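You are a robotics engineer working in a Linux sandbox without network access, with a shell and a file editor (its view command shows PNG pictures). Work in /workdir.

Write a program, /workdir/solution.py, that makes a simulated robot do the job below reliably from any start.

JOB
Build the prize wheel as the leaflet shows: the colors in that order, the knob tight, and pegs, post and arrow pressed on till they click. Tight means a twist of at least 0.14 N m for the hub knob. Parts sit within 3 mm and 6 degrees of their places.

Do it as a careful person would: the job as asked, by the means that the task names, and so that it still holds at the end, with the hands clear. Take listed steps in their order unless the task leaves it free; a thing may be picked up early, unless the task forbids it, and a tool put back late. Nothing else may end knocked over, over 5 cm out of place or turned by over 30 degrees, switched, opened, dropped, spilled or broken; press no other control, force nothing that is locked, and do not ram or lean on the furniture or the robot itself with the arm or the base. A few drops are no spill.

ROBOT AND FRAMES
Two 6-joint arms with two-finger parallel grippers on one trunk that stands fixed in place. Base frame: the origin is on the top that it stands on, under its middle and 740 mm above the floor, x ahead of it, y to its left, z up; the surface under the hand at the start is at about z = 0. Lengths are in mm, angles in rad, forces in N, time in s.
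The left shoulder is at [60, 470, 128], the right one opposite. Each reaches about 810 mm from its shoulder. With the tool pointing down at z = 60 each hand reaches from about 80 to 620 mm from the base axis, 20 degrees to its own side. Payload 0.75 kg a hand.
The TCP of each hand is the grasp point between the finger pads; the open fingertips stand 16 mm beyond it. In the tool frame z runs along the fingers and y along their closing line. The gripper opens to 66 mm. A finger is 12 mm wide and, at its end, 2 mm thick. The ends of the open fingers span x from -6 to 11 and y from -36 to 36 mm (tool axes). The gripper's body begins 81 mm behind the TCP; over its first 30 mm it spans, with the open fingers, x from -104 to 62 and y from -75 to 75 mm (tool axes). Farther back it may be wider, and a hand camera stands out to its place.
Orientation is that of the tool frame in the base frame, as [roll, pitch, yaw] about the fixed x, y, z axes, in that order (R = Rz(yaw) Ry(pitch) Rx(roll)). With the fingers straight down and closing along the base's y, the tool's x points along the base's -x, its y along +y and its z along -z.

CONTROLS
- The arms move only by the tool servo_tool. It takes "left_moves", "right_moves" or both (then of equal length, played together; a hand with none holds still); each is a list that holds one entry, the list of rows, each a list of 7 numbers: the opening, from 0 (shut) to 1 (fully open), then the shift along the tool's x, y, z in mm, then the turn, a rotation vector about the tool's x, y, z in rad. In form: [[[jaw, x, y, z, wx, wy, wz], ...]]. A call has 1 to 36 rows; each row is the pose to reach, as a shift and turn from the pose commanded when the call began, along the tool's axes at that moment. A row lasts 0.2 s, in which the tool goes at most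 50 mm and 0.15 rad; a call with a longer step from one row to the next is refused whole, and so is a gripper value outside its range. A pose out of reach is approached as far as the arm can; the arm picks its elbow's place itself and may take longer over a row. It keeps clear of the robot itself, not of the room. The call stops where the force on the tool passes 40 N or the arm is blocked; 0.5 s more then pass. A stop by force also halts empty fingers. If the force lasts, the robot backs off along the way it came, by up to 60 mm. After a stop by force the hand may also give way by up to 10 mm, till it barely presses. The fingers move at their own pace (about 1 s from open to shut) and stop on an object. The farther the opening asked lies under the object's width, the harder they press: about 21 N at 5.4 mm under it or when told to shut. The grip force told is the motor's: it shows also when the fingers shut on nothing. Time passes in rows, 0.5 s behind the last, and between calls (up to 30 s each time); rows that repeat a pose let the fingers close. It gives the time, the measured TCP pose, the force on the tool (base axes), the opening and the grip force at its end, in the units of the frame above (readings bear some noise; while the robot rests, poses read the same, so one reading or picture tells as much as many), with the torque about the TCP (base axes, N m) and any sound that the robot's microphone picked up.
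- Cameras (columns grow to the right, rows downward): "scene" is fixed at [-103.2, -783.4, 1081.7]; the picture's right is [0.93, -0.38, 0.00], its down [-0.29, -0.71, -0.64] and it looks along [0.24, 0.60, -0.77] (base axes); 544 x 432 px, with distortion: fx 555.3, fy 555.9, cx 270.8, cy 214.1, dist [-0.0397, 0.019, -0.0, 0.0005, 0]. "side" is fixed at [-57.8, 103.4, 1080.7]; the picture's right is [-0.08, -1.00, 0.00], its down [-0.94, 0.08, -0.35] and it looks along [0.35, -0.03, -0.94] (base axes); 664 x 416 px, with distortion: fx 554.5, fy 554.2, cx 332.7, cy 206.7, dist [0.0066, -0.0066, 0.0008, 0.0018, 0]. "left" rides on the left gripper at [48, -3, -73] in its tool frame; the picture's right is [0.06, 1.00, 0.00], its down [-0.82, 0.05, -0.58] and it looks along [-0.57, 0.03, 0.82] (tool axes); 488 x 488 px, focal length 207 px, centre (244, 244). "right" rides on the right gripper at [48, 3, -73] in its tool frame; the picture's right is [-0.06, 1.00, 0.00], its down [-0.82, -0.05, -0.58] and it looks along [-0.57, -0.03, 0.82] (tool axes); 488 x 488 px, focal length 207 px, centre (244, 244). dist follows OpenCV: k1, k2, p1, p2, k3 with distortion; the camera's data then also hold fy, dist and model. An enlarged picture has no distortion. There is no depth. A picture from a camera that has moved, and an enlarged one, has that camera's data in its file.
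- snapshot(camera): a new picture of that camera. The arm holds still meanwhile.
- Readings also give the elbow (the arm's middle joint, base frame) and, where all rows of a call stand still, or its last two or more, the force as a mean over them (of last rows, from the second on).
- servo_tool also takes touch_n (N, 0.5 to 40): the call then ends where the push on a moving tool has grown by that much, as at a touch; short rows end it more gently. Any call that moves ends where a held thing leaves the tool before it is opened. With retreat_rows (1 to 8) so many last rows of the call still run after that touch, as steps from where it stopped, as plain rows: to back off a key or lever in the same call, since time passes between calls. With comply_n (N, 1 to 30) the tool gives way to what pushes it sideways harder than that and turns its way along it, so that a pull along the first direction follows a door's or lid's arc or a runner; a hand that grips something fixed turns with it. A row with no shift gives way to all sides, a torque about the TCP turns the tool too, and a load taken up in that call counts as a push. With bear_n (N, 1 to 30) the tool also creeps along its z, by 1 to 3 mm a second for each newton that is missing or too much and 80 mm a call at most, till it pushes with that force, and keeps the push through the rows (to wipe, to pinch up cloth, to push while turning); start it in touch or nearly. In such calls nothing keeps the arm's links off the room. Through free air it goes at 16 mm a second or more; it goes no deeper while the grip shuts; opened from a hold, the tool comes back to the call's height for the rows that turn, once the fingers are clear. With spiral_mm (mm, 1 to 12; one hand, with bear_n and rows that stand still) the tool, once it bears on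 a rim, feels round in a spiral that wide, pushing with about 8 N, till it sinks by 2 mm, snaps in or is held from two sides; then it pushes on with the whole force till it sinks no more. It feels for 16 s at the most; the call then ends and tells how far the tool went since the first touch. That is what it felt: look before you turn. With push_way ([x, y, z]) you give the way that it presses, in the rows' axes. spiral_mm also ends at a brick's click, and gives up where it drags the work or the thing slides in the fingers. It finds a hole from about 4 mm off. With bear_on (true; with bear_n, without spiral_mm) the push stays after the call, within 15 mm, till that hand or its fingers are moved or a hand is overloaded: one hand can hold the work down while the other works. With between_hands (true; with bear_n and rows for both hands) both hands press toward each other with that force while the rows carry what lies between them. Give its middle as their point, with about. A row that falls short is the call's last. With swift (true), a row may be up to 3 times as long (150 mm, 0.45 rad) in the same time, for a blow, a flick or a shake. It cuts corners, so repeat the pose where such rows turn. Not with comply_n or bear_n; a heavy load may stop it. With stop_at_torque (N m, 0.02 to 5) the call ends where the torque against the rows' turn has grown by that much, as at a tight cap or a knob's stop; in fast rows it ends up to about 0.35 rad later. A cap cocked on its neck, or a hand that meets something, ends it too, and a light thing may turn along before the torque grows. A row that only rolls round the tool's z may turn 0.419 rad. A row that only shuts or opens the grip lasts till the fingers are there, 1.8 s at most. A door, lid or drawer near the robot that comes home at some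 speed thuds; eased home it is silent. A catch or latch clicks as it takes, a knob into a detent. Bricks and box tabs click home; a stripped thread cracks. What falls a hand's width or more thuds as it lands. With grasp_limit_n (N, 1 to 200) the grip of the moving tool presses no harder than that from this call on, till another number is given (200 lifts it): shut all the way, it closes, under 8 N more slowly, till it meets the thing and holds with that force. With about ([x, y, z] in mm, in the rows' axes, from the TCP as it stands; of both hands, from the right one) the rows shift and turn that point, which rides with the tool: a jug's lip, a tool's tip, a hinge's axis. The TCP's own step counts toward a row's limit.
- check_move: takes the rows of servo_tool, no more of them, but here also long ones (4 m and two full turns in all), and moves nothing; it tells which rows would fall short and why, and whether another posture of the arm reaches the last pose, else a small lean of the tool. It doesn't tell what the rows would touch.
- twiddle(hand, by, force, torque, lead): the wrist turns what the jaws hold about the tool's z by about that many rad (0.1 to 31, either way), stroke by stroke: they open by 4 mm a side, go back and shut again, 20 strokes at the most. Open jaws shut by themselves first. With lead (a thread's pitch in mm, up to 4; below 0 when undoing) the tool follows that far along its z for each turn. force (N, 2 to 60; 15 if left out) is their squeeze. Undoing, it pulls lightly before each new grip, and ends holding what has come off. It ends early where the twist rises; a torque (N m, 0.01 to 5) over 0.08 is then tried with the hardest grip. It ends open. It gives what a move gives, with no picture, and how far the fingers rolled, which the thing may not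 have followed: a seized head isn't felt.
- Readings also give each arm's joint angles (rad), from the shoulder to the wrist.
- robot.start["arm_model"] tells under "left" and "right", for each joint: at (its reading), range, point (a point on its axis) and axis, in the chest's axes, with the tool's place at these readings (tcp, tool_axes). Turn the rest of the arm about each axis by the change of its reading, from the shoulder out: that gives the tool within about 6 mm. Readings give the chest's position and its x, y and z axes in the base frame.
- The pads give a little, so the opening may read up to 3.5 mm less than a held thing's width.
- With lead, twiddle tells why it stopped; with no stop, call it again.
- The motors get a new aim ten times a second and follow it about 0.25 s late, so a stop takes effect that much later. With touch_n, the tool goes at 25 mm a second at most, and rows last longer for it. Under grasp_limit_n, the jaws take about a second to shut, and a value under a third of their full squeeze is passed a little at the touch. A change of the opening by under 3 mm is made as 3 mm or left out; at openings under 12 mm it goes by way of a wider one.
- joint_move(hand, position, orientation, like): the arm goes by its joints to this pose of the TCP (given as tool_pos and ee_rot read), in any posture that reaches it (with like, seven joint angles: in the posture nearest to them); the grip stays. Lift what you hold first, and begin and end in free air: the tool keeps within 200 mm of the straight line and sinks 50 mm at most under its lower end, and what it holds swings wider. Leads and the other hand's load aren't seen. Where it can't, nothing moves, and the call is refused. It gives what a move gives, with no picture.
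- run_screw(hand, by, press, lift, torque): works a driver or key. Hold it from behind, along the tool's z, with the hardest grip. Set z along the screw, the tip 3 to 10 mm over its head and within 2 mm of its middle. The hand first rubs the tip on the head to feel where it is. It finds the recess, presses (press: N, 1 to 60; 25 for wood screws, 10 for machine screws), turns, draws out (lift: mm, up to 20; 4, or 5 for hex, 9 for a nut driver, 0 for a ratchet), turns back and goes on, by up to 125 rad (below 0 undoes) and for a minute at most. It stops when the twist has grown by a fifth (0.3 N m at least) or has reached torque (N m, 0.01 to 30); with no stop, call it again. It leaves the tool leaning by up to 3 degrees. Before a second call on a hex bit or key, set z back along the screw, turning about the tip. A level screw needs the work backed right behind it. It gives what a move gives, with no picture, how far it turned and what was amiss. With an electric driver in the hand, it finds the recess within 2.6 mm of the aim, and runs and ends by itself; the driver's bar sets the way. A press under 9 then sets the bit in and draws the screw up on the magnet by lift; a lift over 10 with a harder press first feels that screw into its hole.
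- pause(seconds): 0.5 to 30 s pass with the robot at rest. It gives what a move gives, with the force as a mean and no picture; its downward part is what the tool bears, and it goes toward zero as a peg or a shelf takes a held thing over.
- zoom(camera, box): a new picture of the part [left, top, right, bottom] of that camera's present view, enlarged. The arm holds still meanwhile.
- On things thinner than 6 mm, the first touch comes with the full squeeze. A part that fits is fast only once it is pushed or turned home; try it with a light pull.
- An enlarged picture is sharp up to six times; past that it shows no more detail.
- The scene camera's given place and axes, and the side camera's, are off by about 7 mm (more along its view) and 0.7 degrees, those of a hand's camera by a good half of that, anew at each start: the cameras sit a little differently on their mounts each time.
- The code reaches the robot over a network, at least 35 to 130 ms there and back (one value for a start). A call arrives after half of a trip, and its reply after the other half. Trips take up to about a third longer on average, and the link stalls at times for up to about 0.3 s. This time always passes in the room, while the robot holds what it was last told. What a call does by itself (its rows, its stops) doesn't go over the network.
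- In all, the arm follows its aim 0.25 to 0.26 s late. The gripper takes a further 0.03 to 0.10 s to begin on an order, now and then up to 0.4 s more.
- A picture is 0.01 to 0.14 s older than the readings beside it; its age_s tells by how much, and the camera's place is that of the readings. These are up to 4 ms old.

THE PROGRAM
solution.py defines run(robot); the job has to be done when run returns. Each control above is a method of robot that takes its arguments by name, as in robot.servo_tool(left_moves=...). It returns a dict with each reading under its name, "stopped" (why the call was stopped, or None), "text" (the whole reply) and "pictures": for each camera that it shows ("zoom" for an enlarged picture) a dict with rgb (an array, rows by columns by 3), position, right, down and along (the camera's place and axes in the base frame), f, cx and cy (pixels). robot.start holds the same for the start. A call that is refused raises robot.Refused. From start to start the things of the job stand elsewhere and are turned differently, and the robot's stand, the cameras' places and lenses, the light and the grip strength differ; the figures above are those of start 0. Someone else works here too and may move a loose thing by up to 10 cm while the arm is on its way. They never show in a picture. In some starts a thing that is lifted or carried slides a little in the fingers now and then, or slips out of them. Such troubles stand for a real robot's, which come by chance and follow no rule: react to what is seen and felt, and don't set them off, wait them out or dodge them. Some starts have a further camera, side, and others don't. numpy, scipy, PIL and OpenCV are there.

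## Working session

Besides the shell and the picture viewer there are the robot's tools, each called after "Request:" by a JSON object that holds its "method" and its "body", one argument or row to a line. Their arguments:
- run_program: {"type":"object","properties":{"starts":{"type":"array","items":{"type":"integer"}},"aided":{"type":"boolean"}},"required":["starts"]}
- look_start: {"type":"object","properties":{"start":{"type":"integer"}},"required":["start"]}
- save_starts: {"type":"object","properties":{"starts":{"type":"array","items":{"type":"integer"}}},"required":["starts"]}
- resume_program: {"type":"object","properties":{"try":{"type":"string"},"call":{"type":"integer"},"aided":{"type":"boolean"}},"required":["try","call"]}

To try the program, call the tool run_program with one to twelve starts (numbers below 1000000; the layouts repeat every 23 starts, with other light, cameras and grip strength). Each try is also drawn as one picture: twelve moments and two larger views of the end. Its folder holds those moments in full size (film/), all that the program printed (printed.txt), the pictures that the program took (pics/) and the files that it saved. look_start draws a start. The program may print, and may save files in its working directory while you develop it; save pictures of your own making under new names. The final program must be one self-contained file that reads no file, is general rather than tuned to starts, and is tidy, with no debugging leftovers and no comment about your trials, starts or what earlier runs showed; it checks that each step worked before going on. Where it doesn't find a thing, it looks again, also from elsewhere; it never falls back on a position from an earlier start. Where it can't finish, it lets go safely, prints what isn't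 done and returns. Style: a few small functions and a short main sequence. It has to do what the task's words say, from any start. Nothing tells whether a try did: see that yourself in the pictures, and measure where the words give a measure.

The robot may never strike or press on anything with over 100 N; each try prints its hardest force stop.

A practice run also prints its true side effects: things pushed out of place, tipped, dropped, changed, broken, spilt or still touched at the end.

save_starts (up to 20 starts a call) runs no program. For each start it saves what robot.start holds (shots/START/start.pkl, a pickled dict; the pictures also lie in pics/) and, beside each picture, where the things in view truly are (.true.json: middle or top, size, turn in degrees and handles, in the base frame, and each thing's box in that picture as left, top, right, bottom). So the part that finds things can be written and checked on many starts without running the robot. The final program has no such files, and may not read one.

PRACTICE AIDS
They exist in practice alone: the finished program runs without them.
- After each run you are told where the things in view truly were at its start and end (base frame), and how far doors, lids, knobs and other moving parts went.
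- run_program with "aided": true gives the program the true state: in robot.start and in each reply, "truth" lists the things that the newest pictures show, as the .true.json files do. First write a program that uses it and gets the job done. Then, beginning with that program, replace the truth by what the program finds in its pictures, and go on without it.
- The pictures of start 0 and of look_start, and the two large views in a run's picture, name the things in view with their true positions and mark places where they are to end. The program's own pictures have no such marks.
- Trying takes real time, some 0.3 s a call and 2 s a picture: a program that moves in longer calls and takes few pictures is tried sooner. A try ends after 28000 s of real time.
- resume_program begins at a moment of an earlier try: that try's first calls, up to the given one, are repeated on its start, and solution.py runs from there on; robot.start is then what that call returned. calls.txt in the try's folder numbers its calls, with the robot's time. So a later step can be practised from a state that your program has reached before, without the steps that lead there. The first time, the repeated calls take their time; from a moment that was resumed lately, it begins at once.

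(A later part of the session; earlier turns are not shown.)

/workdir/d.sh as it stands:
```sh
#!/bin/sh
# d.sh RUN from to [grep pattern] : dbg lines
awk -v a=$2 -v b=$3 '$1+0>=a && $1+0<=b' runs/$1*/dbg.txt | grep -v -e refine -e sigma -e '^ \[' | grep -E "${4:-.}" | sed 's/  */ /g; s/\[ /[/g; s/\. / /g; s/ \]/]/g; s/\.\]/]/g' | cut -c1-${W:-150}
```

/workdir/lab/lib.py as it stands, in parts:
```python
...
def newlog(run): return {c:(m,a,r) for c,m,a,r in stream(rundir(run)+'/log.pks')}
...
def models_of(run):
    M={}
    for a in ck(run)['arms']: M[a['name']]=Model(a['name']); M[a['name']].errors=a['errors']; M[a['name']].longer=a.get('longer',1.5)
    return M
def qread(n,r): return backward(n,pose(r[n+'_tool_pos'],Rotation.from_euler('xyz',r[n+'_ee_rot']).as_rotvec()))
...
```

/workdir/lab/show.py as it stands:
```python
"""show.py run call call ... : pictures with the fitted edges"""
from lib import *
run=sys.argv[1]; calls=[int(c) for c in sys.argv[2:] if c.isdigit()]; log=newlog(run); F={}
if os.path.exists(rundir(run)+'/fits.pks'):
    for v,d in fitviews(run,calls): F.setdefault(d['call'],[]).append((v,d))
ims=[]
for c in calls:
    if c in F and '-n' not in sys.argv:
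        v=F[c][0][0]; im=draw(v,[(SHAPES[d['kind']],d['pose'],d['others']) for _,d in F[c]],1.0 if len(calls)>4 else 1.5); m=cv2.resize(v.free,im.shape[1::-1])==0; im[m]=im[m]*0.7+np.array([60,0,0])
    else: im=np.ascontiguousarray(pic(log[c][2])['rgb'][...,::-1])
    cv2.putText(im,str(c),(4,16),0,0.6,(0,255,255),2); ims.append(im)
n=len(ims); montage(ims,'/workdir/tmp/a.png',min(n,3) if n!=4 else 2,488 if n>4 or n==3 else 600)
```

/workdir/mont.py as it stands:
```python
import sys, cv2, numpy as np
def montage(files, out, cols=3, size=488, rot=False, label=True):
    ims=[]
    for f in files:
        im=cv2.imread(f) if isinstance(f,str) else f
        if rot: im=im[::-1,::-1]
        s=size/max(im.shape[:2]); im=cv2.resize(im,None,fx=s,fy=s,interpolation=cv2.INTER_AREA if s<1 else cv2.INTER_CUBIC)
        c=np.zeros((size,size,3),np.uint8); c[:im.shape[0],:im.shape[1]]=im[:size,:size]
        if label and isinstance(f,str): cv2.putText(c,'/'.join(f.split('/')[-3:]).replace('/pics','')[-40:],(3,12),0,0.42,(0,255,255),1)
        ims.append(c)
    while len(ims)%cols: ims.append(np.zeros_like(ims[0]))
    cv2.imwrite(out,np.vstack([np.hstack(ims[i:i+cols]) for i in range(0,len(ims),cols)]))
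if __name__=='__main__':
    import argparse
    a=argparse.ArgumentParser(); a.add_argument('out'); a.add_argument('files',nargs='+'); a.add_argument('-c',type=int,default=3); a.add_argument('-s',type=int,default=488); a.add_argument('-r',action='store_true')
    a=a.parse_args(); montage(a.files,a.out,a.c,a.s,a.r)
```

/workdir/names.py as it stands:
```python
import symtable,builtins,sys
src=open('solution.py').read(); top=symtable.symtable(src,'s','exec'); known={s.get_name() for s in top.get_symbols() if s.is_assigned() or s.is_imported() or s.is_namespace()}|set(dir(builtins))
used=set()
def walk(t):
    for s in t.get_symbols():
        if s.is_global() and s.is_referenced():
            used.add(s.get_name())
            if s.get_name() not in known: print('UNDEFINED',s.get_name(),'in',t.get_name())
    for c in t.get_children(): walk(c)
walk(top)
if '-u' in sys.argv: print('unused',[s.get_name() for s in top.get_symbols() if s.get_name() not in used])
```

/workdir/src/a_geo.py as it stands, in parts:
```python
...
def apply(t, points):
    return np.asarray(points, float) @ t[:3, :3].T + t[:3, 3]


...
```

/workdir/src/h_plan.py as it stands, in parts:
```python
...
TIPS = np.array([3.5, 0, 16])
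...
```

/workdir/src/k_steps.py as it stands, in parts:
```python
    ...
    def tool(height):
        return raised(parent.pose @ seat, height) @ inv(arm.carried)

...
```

```bash
cd /workdir; ./d.sh 036_start7 111 130; cd lab; python3 - <<'E'
from lib import *
log=newlog('036_start7'); M=models_of('036_start7')['left']; print(M.errors[:8],M.limits)
for c in range(122,131):
    m,a,r=log[c]; T=r.get('truth',[]); T=T['things'] if isinstance(T,dict) else T
    tt=[(t['name'][-5:],t['centre'],t['yaw'],t['tilt']) for t in T if any(w in t['name'] for w in ('disc','base'))]
    if 'left_tool_pos' in r:
        q=qread('left',r); t=M.tool(q); print(c,m[:5],len(a.get('left_moves',[[]])[0]),apply(t,TIPS).round(1),t[:3,2].round(2),q.round(2),r['left_force'],tt)
    else: print(c,m,tt)
E
```

```text
 111 locate base 94 0.98 [-0.44 0.52 0.54 -0 0 0]
 111 seat bearing 143 0.93 [0.29 -0.44 0.97 -0.01 -0.01 0.02]
 111 CHECKPOINT bearing cpu 172
 111 plan disc left 126 0.5 
 113 examine disc 649 0.95 [-0.12 0.03 -0.19 -0.01 0 -0]
 116 examine disc 463 0.94 [0.06 -0.02 -0.03 0 -0 -0]
 119 hover 2 3.68 [0.1 -0.5 0.01]
 120 sink [-0.2 0.01 0.02]
 121 grip 28.5 28.5
 123 hold disc 422 0.96 [0.51 0.08 -0.16 -0 -0.01 -0] 28.5
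 125 hold disc 416 0.95 [0.04 0.03 -0.02 0 -0 -0] 28.5
 126 locate base 0 0.0 [0 0 0 0 0 -0]
 127 TEXT servo_tool stopped in row 7 (left hand): the force on the tool passed its limit at 40 N (the readings are from after the stop); the commande
 128 TROUBLE the left arm stopped in row 7 (left hand): the force on the tool passed its limit at 40 N (the readings are from after the stop); the com
 128 CHECKPOINT trouble cpu 175
[-0.016  0.006  0.003  0.038 -0.003  0.017 -0.     0.   ] [[-2.984 -1.76   0.08  -3.    -1.777 -3.   ]
 [ 3.     1.164  3.047  2.962  2.14   2.983]]
122 servo 17 [363.1 258.  117.8] [-0.01  0.01 -1.  ] [-0.6   0.1   1.76 -0.04  1.3   0.46] [0.2, -1.1, -13.1] [(' base', [340.0, -53.0, 37.0], -90.0, 0), (' disc', [364.0, 257.0, 121.0], -92.0, 1)]
123 zoom [(' base', [340.0, -53.0, 37.0], -90.0, 0), (' disc', [364.0, 257.0, 121.0], -92.0, 1)]
124 servo 22 [336.2 -15.7 116.9] [-0.02  0.01 -1.  ] [-1.03  0.93  0.39 -0.05  1.84 -0.01] [-14.5, 23.5, -8.7] [(' base', [340.0, -53.0, 37.0], -90.0, 0), (' disc', [338.0, -16.0, 119.0], -90.0, 1)]
125 zoom [(' base', [340.0, -53.0, 37.0], -90.0, 0), (' disc', [338.0, -16.0, 119.0], -90.0, 1)]
126 zoom [(' base', [340.0, -53.0, 37.0], -90.0, 0), (' disc', [338.0, -16.0, 119.0], -90.0, 1)]
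127 servo 7 [336.6 -14.5  91.3] [-0.01  0.02 -1.  ] [-1.03  0.88  0.56 -0.04  1.72 -0.02] [-17.3, 30.2, -9.9] [(' base', [340.0, -53.0, 37.0], -90.0, 0), (' disc', [339.0, -15.0, 93.0], -90.0, 1)]
128 joint 0 [336.6 -14.7  90.2] [-0.02  0.02 -1.  ] [-1.03  0.89  0.56 -0.04  1.72 -0.02] [9.4, -16.2, 2.7] [(' base', [340.0, -53.0, 37.0], -90.0, 0), (' disc', [339.0, -15.0, 92.0], -90.0, 1)]
129 joint 0 [336.6 -14.7  90. ] [-0.02  0.02 -1.  ] [-1.03  0.89  0.56 -0.04  1.72 -0.02] [2.5, -2.7, 0.0] [(' base', [340.0, -53.0, 37.0], -90.0, 0), (' disc', [339.0, -15.0, 92.0], -90.0, 1)]
130 servo 8 [333.8  -9.6 110. ] [-0.03  0.05 -1.  ] [-1.03  0.92  0.43 -0.04  1.85 -0.02] [-9.0, 13.5, -9.4] [(' base', [340.0, -53.0, 37.0], -90.0, 0), (' disc', [336.0, -10.0, 112.0], -90.0, 3)]
```

```bash
cd /workdir; for s in 2 4 6; do ./d.sh 036_start$s 0 9999 ' seat [a-z]' | sed 's/^ *//' ; done; ./d.sh 036_start2 775 856 'plan|hold|TROU|exam|heard|TEXT|grip|found|hover|sink'
```

```text
99 seat bearing 145 0.95 [0.04 0.14 1 -0.02 -0.01 0.02]
129 seat disc 511 0.97 [0.44 0.02 0.96 0 -0 -0]
204 seat knob 138 0.98 [-0.6 -0.23 0.07 -0.01 -0.01 0.01]
324 seat knob 127 0.92 [-0.22 0.04 -0.71 -0.01 0.01 0]
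353 seat red wedge 102 0.8 [0.36 -1.08 4.74 0.03 -0.02 -0]
367 seat red wedge 194 0.96 [1.39 0.66 -1.39 0 0.03 0.01]
412 seat orange wedge 119 0.9 [0.84 0.74 -0.13 0.04 0.05 0]
457 seat green wedge 119 0.93 [0.7 -0.36 -1.13 -0 0.06 -0]
509 seat blue wedge 123 0.9 [1.94 0.17 0.79 0.02 -0.08 -0.01]
590 seat purple wedge 126 0.98 [1.38 0.57 -1.03 0.03 0.01 0]
622 seat yellow wedge 120 0.96 [0.97 0.38 -0.91 0.01 0.01 -0]
100 seat bearing 137 0.91 [0.32 -0.56 0.57 -0.01 -0.01 0.01]
127 seat disc 488 0.99 [0.42 -0.64 0.53 -0 -0 -0]
210 seat knob 121 0.99 [-0.39 0.21 -0.54 -0.02 -0.01 0]
334 seat knob 127 0.93 [0.06 0.25 -0.26 -0.01 0.01 -0.2]
362 seat yellow wedge 124 0.96 [1.49 0.82 -0.47 0.01 -0 0]
392 seat blue wedge 138 0.85 [1.42 1.33 2.72 0.05 -0.08 0.01]
407 seat blue wedge 185 0.91 [0.56 -0.32 0.17 0.01 0.04 -0]
543 seat red wedge 124 0.95 [1.16 -0.43 -0.38 0.02 0.01 -0.01]
652 seat purple wedge 109 0.85 [0.49 -0.63 3.5 -0.07 -0.02 0.01]
666 seat purple wedge 224 0.85 [0.49 0.48 1.95 0.06 0.03 0.02]
713 seat orange wedge 134 0.8 [-0.37 0.17 4.14 0.01 0.02 -0.01]
726 seat orange wedge 187 0.98 [0.78 0 -0.62 -0 0.01 -0.01]
760 seat green wedge 110 0.89 [0.66 -0.39 -1.15 -0.01 0 -0.02]
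789 seat purple wedge 124 0.92 [0.87 0.81 1.55 -0.03 0.01 -0]
126 seat bearing 141 0.93 [0.42 -0.09 1.28 0.02 0.01 -0.02]
149 seat disc 523 0.99 [0.62 -0.13 1.08 0 -0 -0]
175 seat knob 124 1.0 [-0.28 0.43 -0.36 -0.01 -0.01 0.01]
297 seat knob 137 0.99 [-0.02 0.2 -0.07 -0.01 0.02 0.01]
335 seat purple wedge 130 0.98 [1.48 0.62 -0.61 0.04 -0 -0.01]
392 seat orange wedge 129 0.97 [1.22 0.23 -0.2 -0 0.01 -0]
448 seat green wedge 135 0.64 [-0.51 0.37 -0.63 0.1 0.03 -0]
536 seat red wedge 120 0.94 [1.16 -0.02 -1.01 0.01 -0.01 -0.01]
561 seat blue wedge 109 0.87 [0.56 -0.45 2.33 -0.03 0 0]
576 seat blue wedge 187 0.92 [1.24 -0.28 -0.73 -0.03 0.02 -0.03]
603 seat yellow wedge 122 0.98 [0.84 -0.59 -0.68 0.01 0.02 -0.01]
617 seat green wedge 130 0.61 [-0.45 0.11 -0.2 0.06 0.02 -0]
 778 examine peg 92 0.99 [-3.41 -1.73 -0.22 -0 0 -0.03]
 781 examine peg 109 1.0 [-0.06 -0.82 -0.26 0 -0 0]
 782 hover 0 3.91 [0.26 0.26 0.21]
 783 sink [0.72 -0.01 0.74]
 784 grip 11.8 23.9
 786 hold peg 69 1.0 [-0.44 -0.93 -0.44 -0 0 -0.02] 11.8
 789 hold peg 69 1.0 [0.12 0.02 -0.18 -0 0 0.02] 11.8
 792 hold peg 69 1.0 [-0.03 0 0.03 0 -0 0] 11.8
 796 hover 2 1.87 [0.24 -0.23 0.22]
 800 TEXT servo_tool heard: snap
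 803 plan peg right 5 4.8 
 806 examine peg 54 0.59 [-0.11 0.51 0.01 -0 0 0.03]
 827 found again peg [479.52 -649.76 0] [-65.68 -396.2 6.46] 0.89
 854 TROUBLE no hand can take the peg
```

```bash
cd /workdir; W=110 ./d.sh 036_start4 829 1225 'plan|hold|TROU|heard|TEXT|RETRY|push|hover|locate' | grep -v 'push [369] ' | awk '$1>=1037 || ($1>=860 && $1<=890) || ($1>=910 && $1<=925) || ($1>=985 && $1<=1018)'
```

```text
 860 hold peg 71 1.0 [0.08 0.02 -0.06 -0 -0.01 -0] 11.7
 861 locate disc 263 0.91 [0.91 1.81 0.07 -0 0 -0.02]
 863 hold peg 71 1.0 [-0.1 0.03 0.16 0 -0.01 -0] 11.5
 864 locate disc 229 0.8 [0.43 0.39 0.24 -0 0 0]
 867 hover 2 2.77 [0.41 -0.13 -0.11]
 872 RETRY peg
 874 hold peg 71 1.0 [0 0.08 -0.07 -0 -0 0.01] 11.7
 875 locate disc 235 0.8 [-0.29 -0.83 -0.05 -0 0 -0.01]
 878 hover 2 3.85 [-0.1 0.16 -0.1]
 883 push 12 [0.53 -2.38 2.54] [3.2, -4.2, 10.1]
 884 TEXT servo_tool heard: snap
 884 push 15 [0.67 -2.9 -2] [4.2, -4.7, 11.0]
 887 plan peg right 40 3.1 
 913 hover 4 3.86 [-0.2 -0.32 -0.21]
 918 push 12 [0.42 1.8 3.44] [-10.7, -8.5, 13.7]
 919 push 15 [0.42 1.77 3.14] [-2.3, -1.3, 16.6]
 920 push 18 [0.22 1.64 2.43] [4.8, 3.1, 20.9]
 921 push 21 [-0.59 1.53 1.7] [2.8, 1.3, 20.3]
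 922 TEXT servo_tool heard: snap / stopped in row 4 (right hand): the held thing left the tool; the commanded 
 925 plan peg left 35 3.6 
 985 hold peg 74 1.0 [-0.19 0.04 0.43 -0 -0.01 0.01] 12.0
 986 locate disc 148 0.86 [1.85 -0.56 0.49 0 0 -0.04]
 988 hold peg 74 1.0 [-0.04 -0.01 0.02 0 0 0.01] 12.0
 989 locate disc 211 0.76 [-0.23 -2.32 0.48 -0 -0 0.01]
 990 hover 0 3.01 [0.14 0.23 0.22]
 995 RETRY peg
 997 hold peg 73 1.0 [-0.32 0.04 0.26 0 -0.04 -0] 12.0
 998 locate disc 184 0.74 [-0.47 0.09 0.44 0 -0 0.01]
1010 hover 11 2.02 [-0.11 -0.29 -0.28]
1015 TEXT servo_tool heard: snap
1015 push 12 [0.13 0.36 -2.58] [8.6, 6.2, 13.8]
1018 plan peg left 15 7.0 ('RELAY', array([455.47, 414.5]))
1037 plan peg left 0 3.1 
1044 hover 1 3.19 [0.3 0.42 -0.4]
1048 hold peg 73 1.0 [1.06 0 1.39 -0 0.02 0.01] 11.7
1051 hold peg 72 1.0 [0.14 -0.02 -0.58 0 -0.01 0] 11.5
1052 locate disc 148 0.74 [-0.02 0.24 -1.97 -0.01 0.01 -0.01]
1054 hold peg 72 1.0 [-0.13 0.04 0.13 0 -0.01 0.01] 11.5
1055 locate disc 193 0.85 [0.28 3.94 0.29 -0 0 -0.02]
1055 TROUBLE the peg has slid too far in the hand
1059 hold peg 72 1.0 [0.06 -0.06 0.16 0 0 -0] 11.5
1073 locate disc 975 0.94 [0.01 -1.32 0.17 -0 0 0]
1073 locate base 312 0.97 [0.08 -0.24 -0.64 -0 -0 -0]
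1073 locate disc 966 0.94 [-0.07 0.3 0.18 -0.01 0 0]
1073 plan peg left 0 4.1 
1080 hover 1 3.82 [-0.55 0.23 0.18]
1084 hold peg 71 1.0 [0.77 0.02 -0.5 0 0.01 0.01] 11.7
1086 hold peg 71 1.0 [0.05 -0.04 -0.07 -0 -0.01 -0.01] 11.7
1087 locate disc 113 0.93 [-0.66 1.43 0.65 -0 0.01 -0]
1089 hold peg 69 0.93 [-1.03 -0.1 4.65 -0 0.08 -0.02] 11.7
1090 locate disc 156 0.85 [0.09 0.68 0.52 0 0 -0.01]
1099 hover 8 4.79 [0.35 0.08 -0.11]
1104 push 12 [-3.42 0.62 -1.62] [0.1, 2.4, 9.4]
1105 push 15 [-4.09 0.37 -7.09] [4.2, 0.3, 14.3]
1106 push 18 [-5.65 -0.19 -14.68] [5.3, 0.5, 17.0]
1107 push 21 [-5.09 0.16 -14.94] [-1.6, 3.3, 24.0]
1108 push 24 [-4.99 0.43 -15.24] [4.8, 1.2, 25.9]
1109 push 27 [-5 0.37 -15.44] [-2.6, 4.4, 28.2]
1110 push 30 [-5 0.35 -15.54] [-1.2, 1.7, 30.8]
1111 RETRY peg
1113 hold peg 35 0.7 [-12 0.44 4.1 -0.01 -0.44 -0.02] 11.7
1114 locate disc 173 0.84 [-0.07 -1.27 0.17 -0 0 -0.13]
1129 hover 14 3.73 [0.22 -0.18 0.08]
1134 push 12 [-6.09 -1.62 -13.29] [-1.5, 2.3, 9.2]
1135 push 15 [-5.88 -1.37 -13.85] [-7.9, 7.9, 14.6]
1136 push 18 [-5.72 -1.38 -13.92] [2.6, 1.5, 20.1]
1137 push 21 [-5.64 -1.24 -14.12] [-1.3, 4.1, 22.0]
1138 push 24 [-5.65 -1.24 -14.32] [1.9, 0.0, 26.0]
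1139 push 27 [-5.51 -1.5 -14.62] [-0.6, 3.8, 27.7]
1140 push 30 [-5.51 -1.51 -14.72] [2.5, 1.0, 31.5]
1141 RETRY peg
1143 hold peg 27 0.75 [-9.35 -0.34 -1.49 -0.02 -0.6 0.01] 11.5
1144 locate disc 143 0.91 [0.53 0.31 1.41 -0 0.01 -0.01]
1145 hover 0 3.09 [-0.24 0.26 0.02]
1150 push 12 [-3.79 -0.62 -10.36] [0.3, 0.6, 13.6]
1151 push 15 [-5.76 -0.25 -16.67] [6.1, -2.9, 14.3]
1152 push 18 [-6.12 -0.52 -19.09] [3.0, 0.1, 18.5]
1153 push 21 [-5.55 -0.21 -19.46] [9.8, -6.6, 27.0]
1154 push 24 [-5.91 -0.38 -19.48] [7.2, -3.9, 27.0]
1155 push 27 [-6.21 -0.62 -19.49] [1.9, 2.0, 27.7]
1156 push 30 [-6.3 -0.7 -19.58] [-2.7, 5.9, 28.0]
1157 RETRY peg
1159 hold peg 34 0.87 [-2.2 -0.18 -8.34 0 0.01 0.02] 11.5
1160 locate disc 86 0.83 [-0.4 -1.83 0.43 -0 -0 0.03]
1163 hover 2 1.74 [-0.24 0 -0]
1168 push 12 [-2.8 -3.43 -10.14] [-3.0, 2.2, 13.7]
1169 push 15 [-2.61 -3.35 -10.23] [-5.6, 4.9, 17.9]
1170 push 18 [-2.63 -3.15 -10.33] [-2.4, 4.1, 20.8]
1171 push 21 [-2.63 -3.15 -10.43] [-5.3, 6.6, 21.9]
1172 push 24 [-2.63 -3.15 -10.53] [-0.8, 2.1, 24.7]
1173 push 27 [-2.41 -3.03 -10.61] [-2.6, 2.7, 25.4]
1174 push 30 [-2.16 -3.01 -10.68] [1.2, -0.2, 32.9]
1175 RETRY peg
1177 hold peg 39 0.81 [-0.65 -0.27 -3.58 -0 -0.21 0.01] 11.5
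1178 locate disc 86 0.77 [-0.35 0.18 0.25 -0 0 -0.02]
1182 hover 3 0.91 [0.32 -0.25 -0.05]
1187 push 12 [-2.23 -3.46 -7.15] [6.8, -7.7, 17.4]
1188 push 15 [-2.23 -3.5 -7.24] [-5.6, 6.3, 16.2]
1189 push 18 [-2.17 -3.4 -7.35] [-8.6, 10.5, 18.1]
1190 push 21 [-2.17 -3.41 -7.55] [5.1, -5.6, 25.0]
1191 push 24 [-2.06 -3.33 -7.54] [-9.5, 11.9, 23.1]
1192 push 27 [-1.86 -3.2 -7.63] [-14.9, 16.1, 23.6]
1193 push 30 [-1.89 -3.42 -7.92] [-1.7, 1.7, 32.6]
1194 RETRY peg
1196 hold peg 22 0.88 [1.14 0.4 -5.57 0 0.04 -0.01] 9.3
1197 locate disc 105 0.98 [1.54 -0.68 1.21 -0 -0 0.02]
1206 hover 8 4.21 [-0.36 -0.12 -0.05]
1211 push 12 [-0.21 -1.65 -3.12] [-11.5, 12.5, 13.2]
1212 push 15 [-0.22 -1.76 -3.33] [-2.8, 2.9, 18.7]
1213 push 18 [0.36 -1.36 -3.22] [11.1, -12.9, 25.6]
1214 push 21 [0.3 -1.39 -3.1] [-10.5, 10.2, 21.5]
1215 push 24 [0.3 -1.39 -3.3] [2.9, -4.8, 30.6]
1216 push 27 [0.4 -1.36 -3.4] [-1.9, 1.6, 30.0]
1217 push 30 [0.49 -1.26 -3.4] [-5.2, 5.8, 30.0]
1218 RETRY peg
1220 hold peg 25 1.0 [0.91 0.02 0.37 0 0.07 0] 9.3
1221 locate disc 90 0.94 [0.19 -0.08 -0.61 -0.01 0 -0.03]
1221 TROUBLE the peg has slid too far in the hand
```

```bash
cd /workdir; W=110 ./d.sh 036_start6 411 432 ; W=110 ./d.sh 036_start6 865 1080 'plan|hold|TROU|heard|TEXT|RETRY|push 9|hover|locate'
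```

```text
 411 CHECKPOINT green wedge cpu 181
 411 plan green wedge left 3 0.7 
 414 examine green wedge 213 1.0 [-0.81 1.15 -0.87 0 -0 0]
 417 examine green wedge 188 0.85 [0.14 0.35 0.36 -0 0 -0]
 420 hover 2 4.95 [0.04 -0.66 0.01]
 421 sink [1.22 0.55 -3.72]
 422 grip 50.2 24.0
 424 hold green wedge 200 0.99 [0.62 -0.02 -0.61 -0.01 -0.01 0] 50.2
 426 hold green wedge 198 0.99 [0.1 0.03 0.11 -0 -0 -0] 50.2
 427 locate disc 327 0.89 [0.04 -0.21 0.5 -0 0 -0]
 429 hold green wedge 199 1.0 [0.07 -0.01 -0.18 0.01 0.01 0] 50.2
 430 locate disc 255 0.94 [-0.14 0.11 1.09 -0 -0.01 -0]
 430 TROUBLE the green wedge has slid too far in the hand
 430 CHECKPOINT trouble cpu 183
 865 plan peg left 0 2.1 
 873 hover 2 3.13 [0.45 0.09 -0.36]
 877 hold peg 73 1.0 [0.38 -0.16 1.02 -0 0.01 -0] 11.6
 880 hold peg 72 1.0 [0.05 -0.03 -0.53 0 -0.02 0.01] 11.6
 881 locate disc 215 0.87 [2.57 0.29 1.03 -0.01 0 0.02]
 883 hold peg 72 1.0 [-0.11 0.05 0.33 -0 -0 0] 11.6
 884 locate disc 187 0.81 [0.09 0.64 0.87 -0.01 0 -0]
 886 hover 1 1.36 [0.19 -0.33 0.07]
 890 push 9 [-0.16 0.22 7.14] [-5.3, 3.3, 12.5]
 891 RETRY peg
 893 hold peg 72 1.0 [-0.05 -0.08 0.03 -0 -0 -0.01] 11.6
 894 locate disc 191 0.85 [-0.81 0.24 1.06 -0 0 -0.01]
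 895 hover 0 2.23 [-0.12 -0.15 0.19]
 899 push 9 [-0.8 -0.13 7.04] [5.7, -1.6, 13.8]
 900 RETRY peg
 902 hold peg 72 1.0 [-0.04 -0.02 0.03 0 -0 -0] 11.6
 903 locate disc 194 0.82 [-0.27 0.08 1.05 -0 0 -0]
 905 hover 1 4.42 [0.2 -0.3 0.04]
 909 push 9 [-0.49 1.71 7.03] [6.5, -1.0, 13.9]
 910 RETRY peg
 912 hold peg 69 1.0 [-0.65 -0.08 0.58 -0 -0.06 0] 11.6
 913 locate disc 185 0.8 [-0.5 -1.83 0.63 -0 0 -0]
 920 hover 6 5.49 [0.08 0.24 -0.2]
 924 push 9 [-0.95 -1.43 1.3] [9.2, -4.7, 12.8]
 925 TEXT servo_tool heard: snap
 928 plan post left 21 0.9 
 938 hover 3 3.55 [0.16 -0.4 0.01]
 942 hold post 141 0.99 [-0.25 -0.21 2.39 0 0.01 0.02] 19.1
 945 hold post 139 0.96 [0.12 -0.11 -0.76 -0 -0 -0.02] 19.1
 946 locate base 94 0.95 [0.01 0.65 -1.32 0 0 -0]
 948 hold post 138 0.94 [0.04 0.16 0.3 -0 0.01 -0.02] 19.1
 949 locate base 164 0.95 [0.15 0.49 -0.44 -0 0 -0]
 957 hover 7 4.09 [0.16 0.07 -0]
 961 push 9 [-0.36 -0.89 12.82] [-1.4, 3.3, 12.4]
 962 RETRY post
 964 hold post 144 0.99 [-0.17 -0.25 0.01 0 -0 0.02] 19.1
 965 locate base 170 0.97 [0.08 0.07 -0.48 -0 0 -0]
 975 hover 9 6.01 [0.03 0.07 -0]
 979 push 9 [0.41 0.2 13.97] [-0.1, 2.3, 12.8]
 980 RETRY post
 982 hold post 144 0.99 [0.03 0.04 -0.05 -0 0 -0.01] 19.1
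 983 locate base 166 0.96 [-0.2 0.01 -0.41 -0 0 -0]
 985 hover 1 2.62 [0.03 0.18 -0.01]
 989 push 9 [0.44 0.98 13.96] [2.4, -5.0, 16.0]
 990 RETRY post
 992 hold post 138 0.93 [0.11 0.11 0.2 0 0.01 -0.03] 19.1
 993 locate base 177 0.99 [0.06 0.07 -0.31 -0 -0 0]
 997 hover 3 2.07 [-0.24 0.31 -0.01]
1001 push 9 [-0.53 -0.99 12.41] [4.0, -10.6, 15.6]
1002 RETRY post
1004 hold post 138 0.96 [0.08 0.15 -0.76 -0.01 -0.01 0.02] 19.1
1005 locate base 166 0.96 [0.08 -0.22 -0.08 -0 -0 0]
1022 hover 16 5.93 [0.2 -0.33 0.01]
1026 push 9 [-1.05 -1.29 1.15] [-4.9, 5.7, 10.5]
1028 TEXT servo_tool heard: snap
1055 plan arrow left 3 1.7 
1063 hover 2 3.33 [0.31 -0.23 -0.06]
1067 hold arrow 252 0.97 [1.44 -0.21 -1.39 0.01 0 0.01] 15.5
1070 hold arrow 243 0.95 [0.78 -0.13 -2.22 -0 0.04 0] 15.5
1071 locate base 102 0.94 [0.43 0.17 -0.4 -0 -0 0]
1073 hold arrow 232 0.91 [-0.05 -0.02 0.08 0.01 0 -0] 15.5
1074 locate base 136 0.9 [-0.21 -0.21 -0.11 -0 0 -0]
1074 TROUBLE the arrow has slid too far in the hand
```

```bash
cd /workdir/lab; python3 show.py 036_start4 864 989 1052 1055 1087 1089 1090 1113 1114; cp ../tmp/a.png ../tmp/b.png; python3 show.py 036_start6 883 884 894 913 948 949 1004 1005 1070
```

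```text
(no output)
```

View /workdir/tmp/b.png

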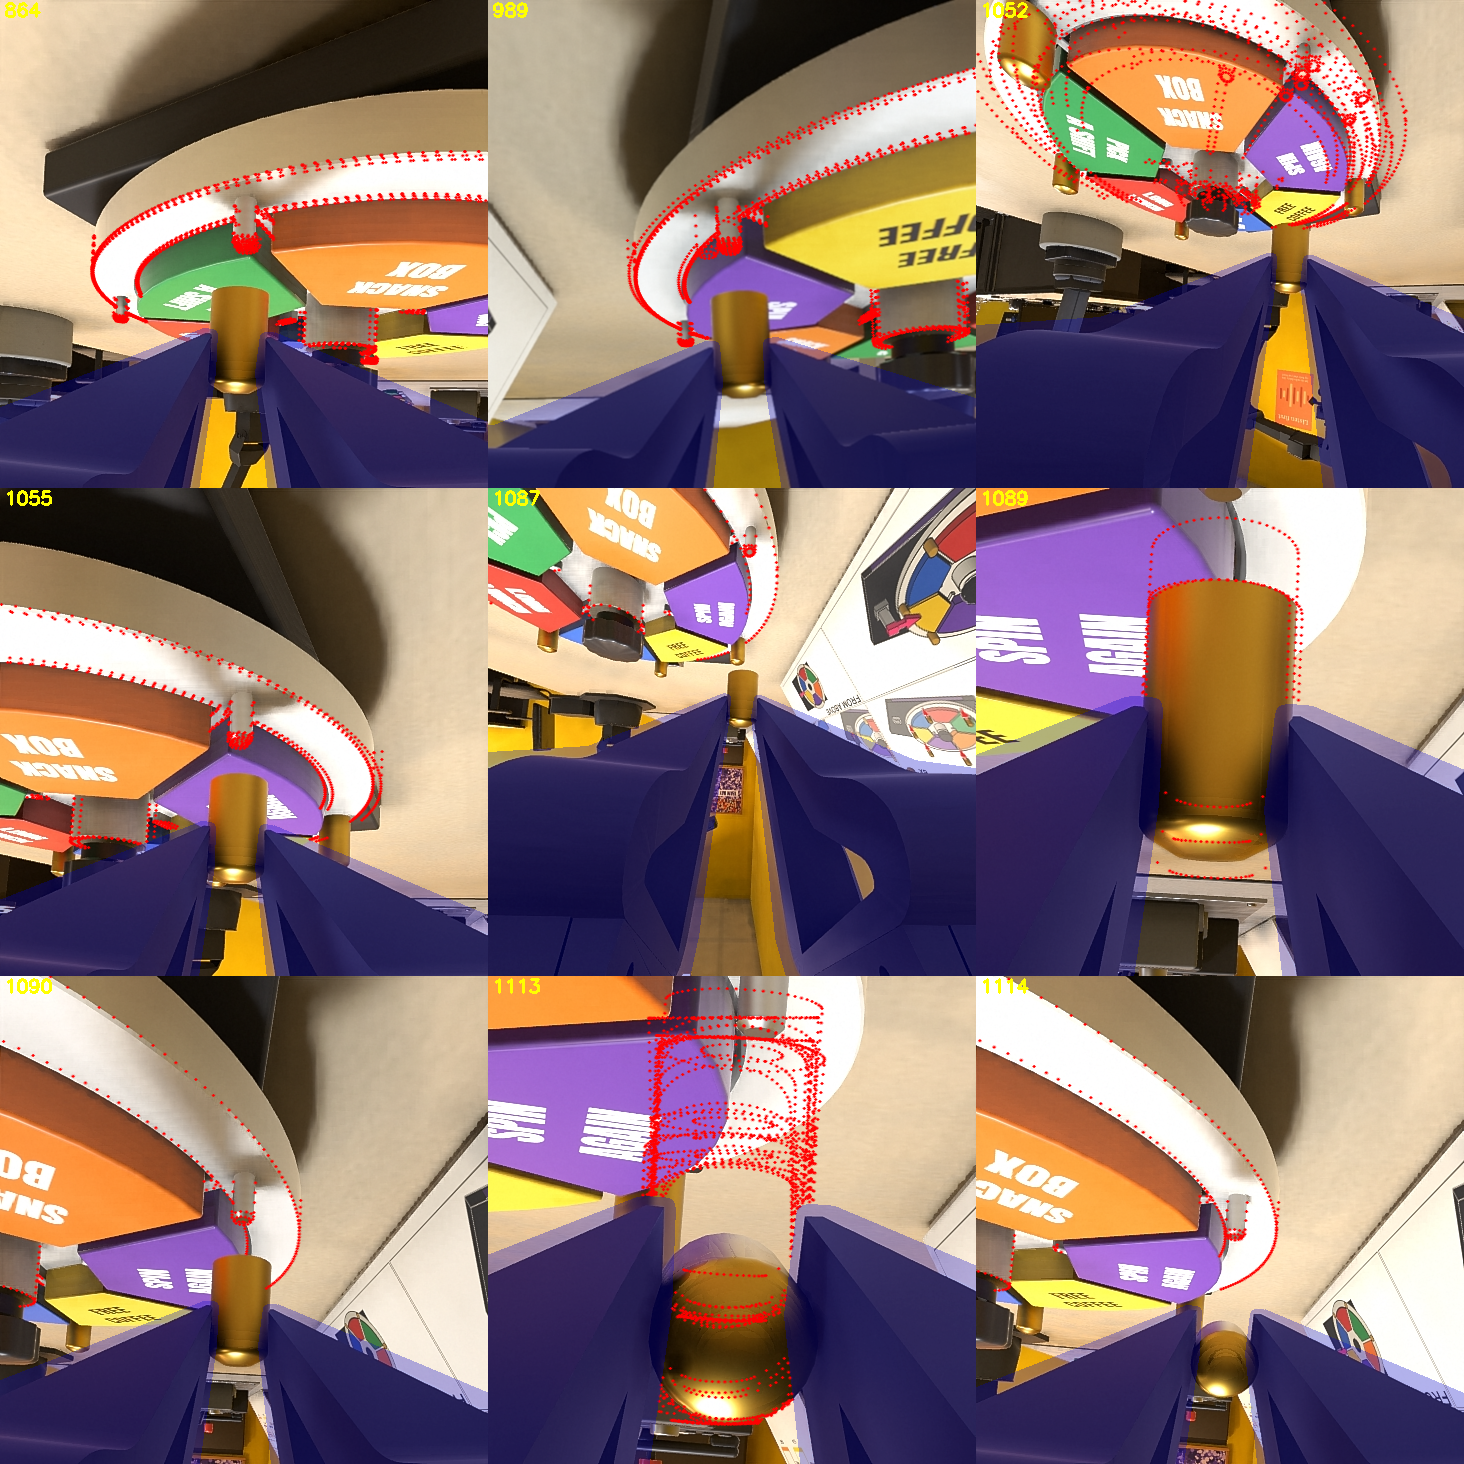

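```bash
cd /workdir; ls; wc -l src/*; cat build.sh; ls runs | tail -20
```

```text
bak
build.sh
d.sh
dev
lab
mont.py
names.py
pics
resume.sh
runs
shots
solution.py
src
start0
sub.py
tmp
  105 src/a_geo.py
  127 src/b_shapes.py
  162 src/c_fit.py
   76 src/d_model.py
  203 src/e_arm.py
  213 src/f_find.py
  130 src/g_room.py
  109 src/h_plan.py
  179 src/i_bench.py
  235 src/j_hands.py
  142 src/k_steps.py
  124 src/l_main.py
 1805 total
#!/bin/sh
# usage: build.sh [dev files...]   (no dev files: the final program, debug lines stripped)
if [ $# = 0 ]; then cat src/*.py | grep -v '#D$' > solution.py; else cat src/*.py "$@" > solution.py; fi; python3 names.py
025_start0
026_start0
027_start0
028_start0
029_start0
029_start5
030_start1
030_start3
031_start0
032_start1
033_start1
034_start2
034_start4
034_start6
034_start7
035_start1
036_start2
036_start4
036_start6
036_start7
```

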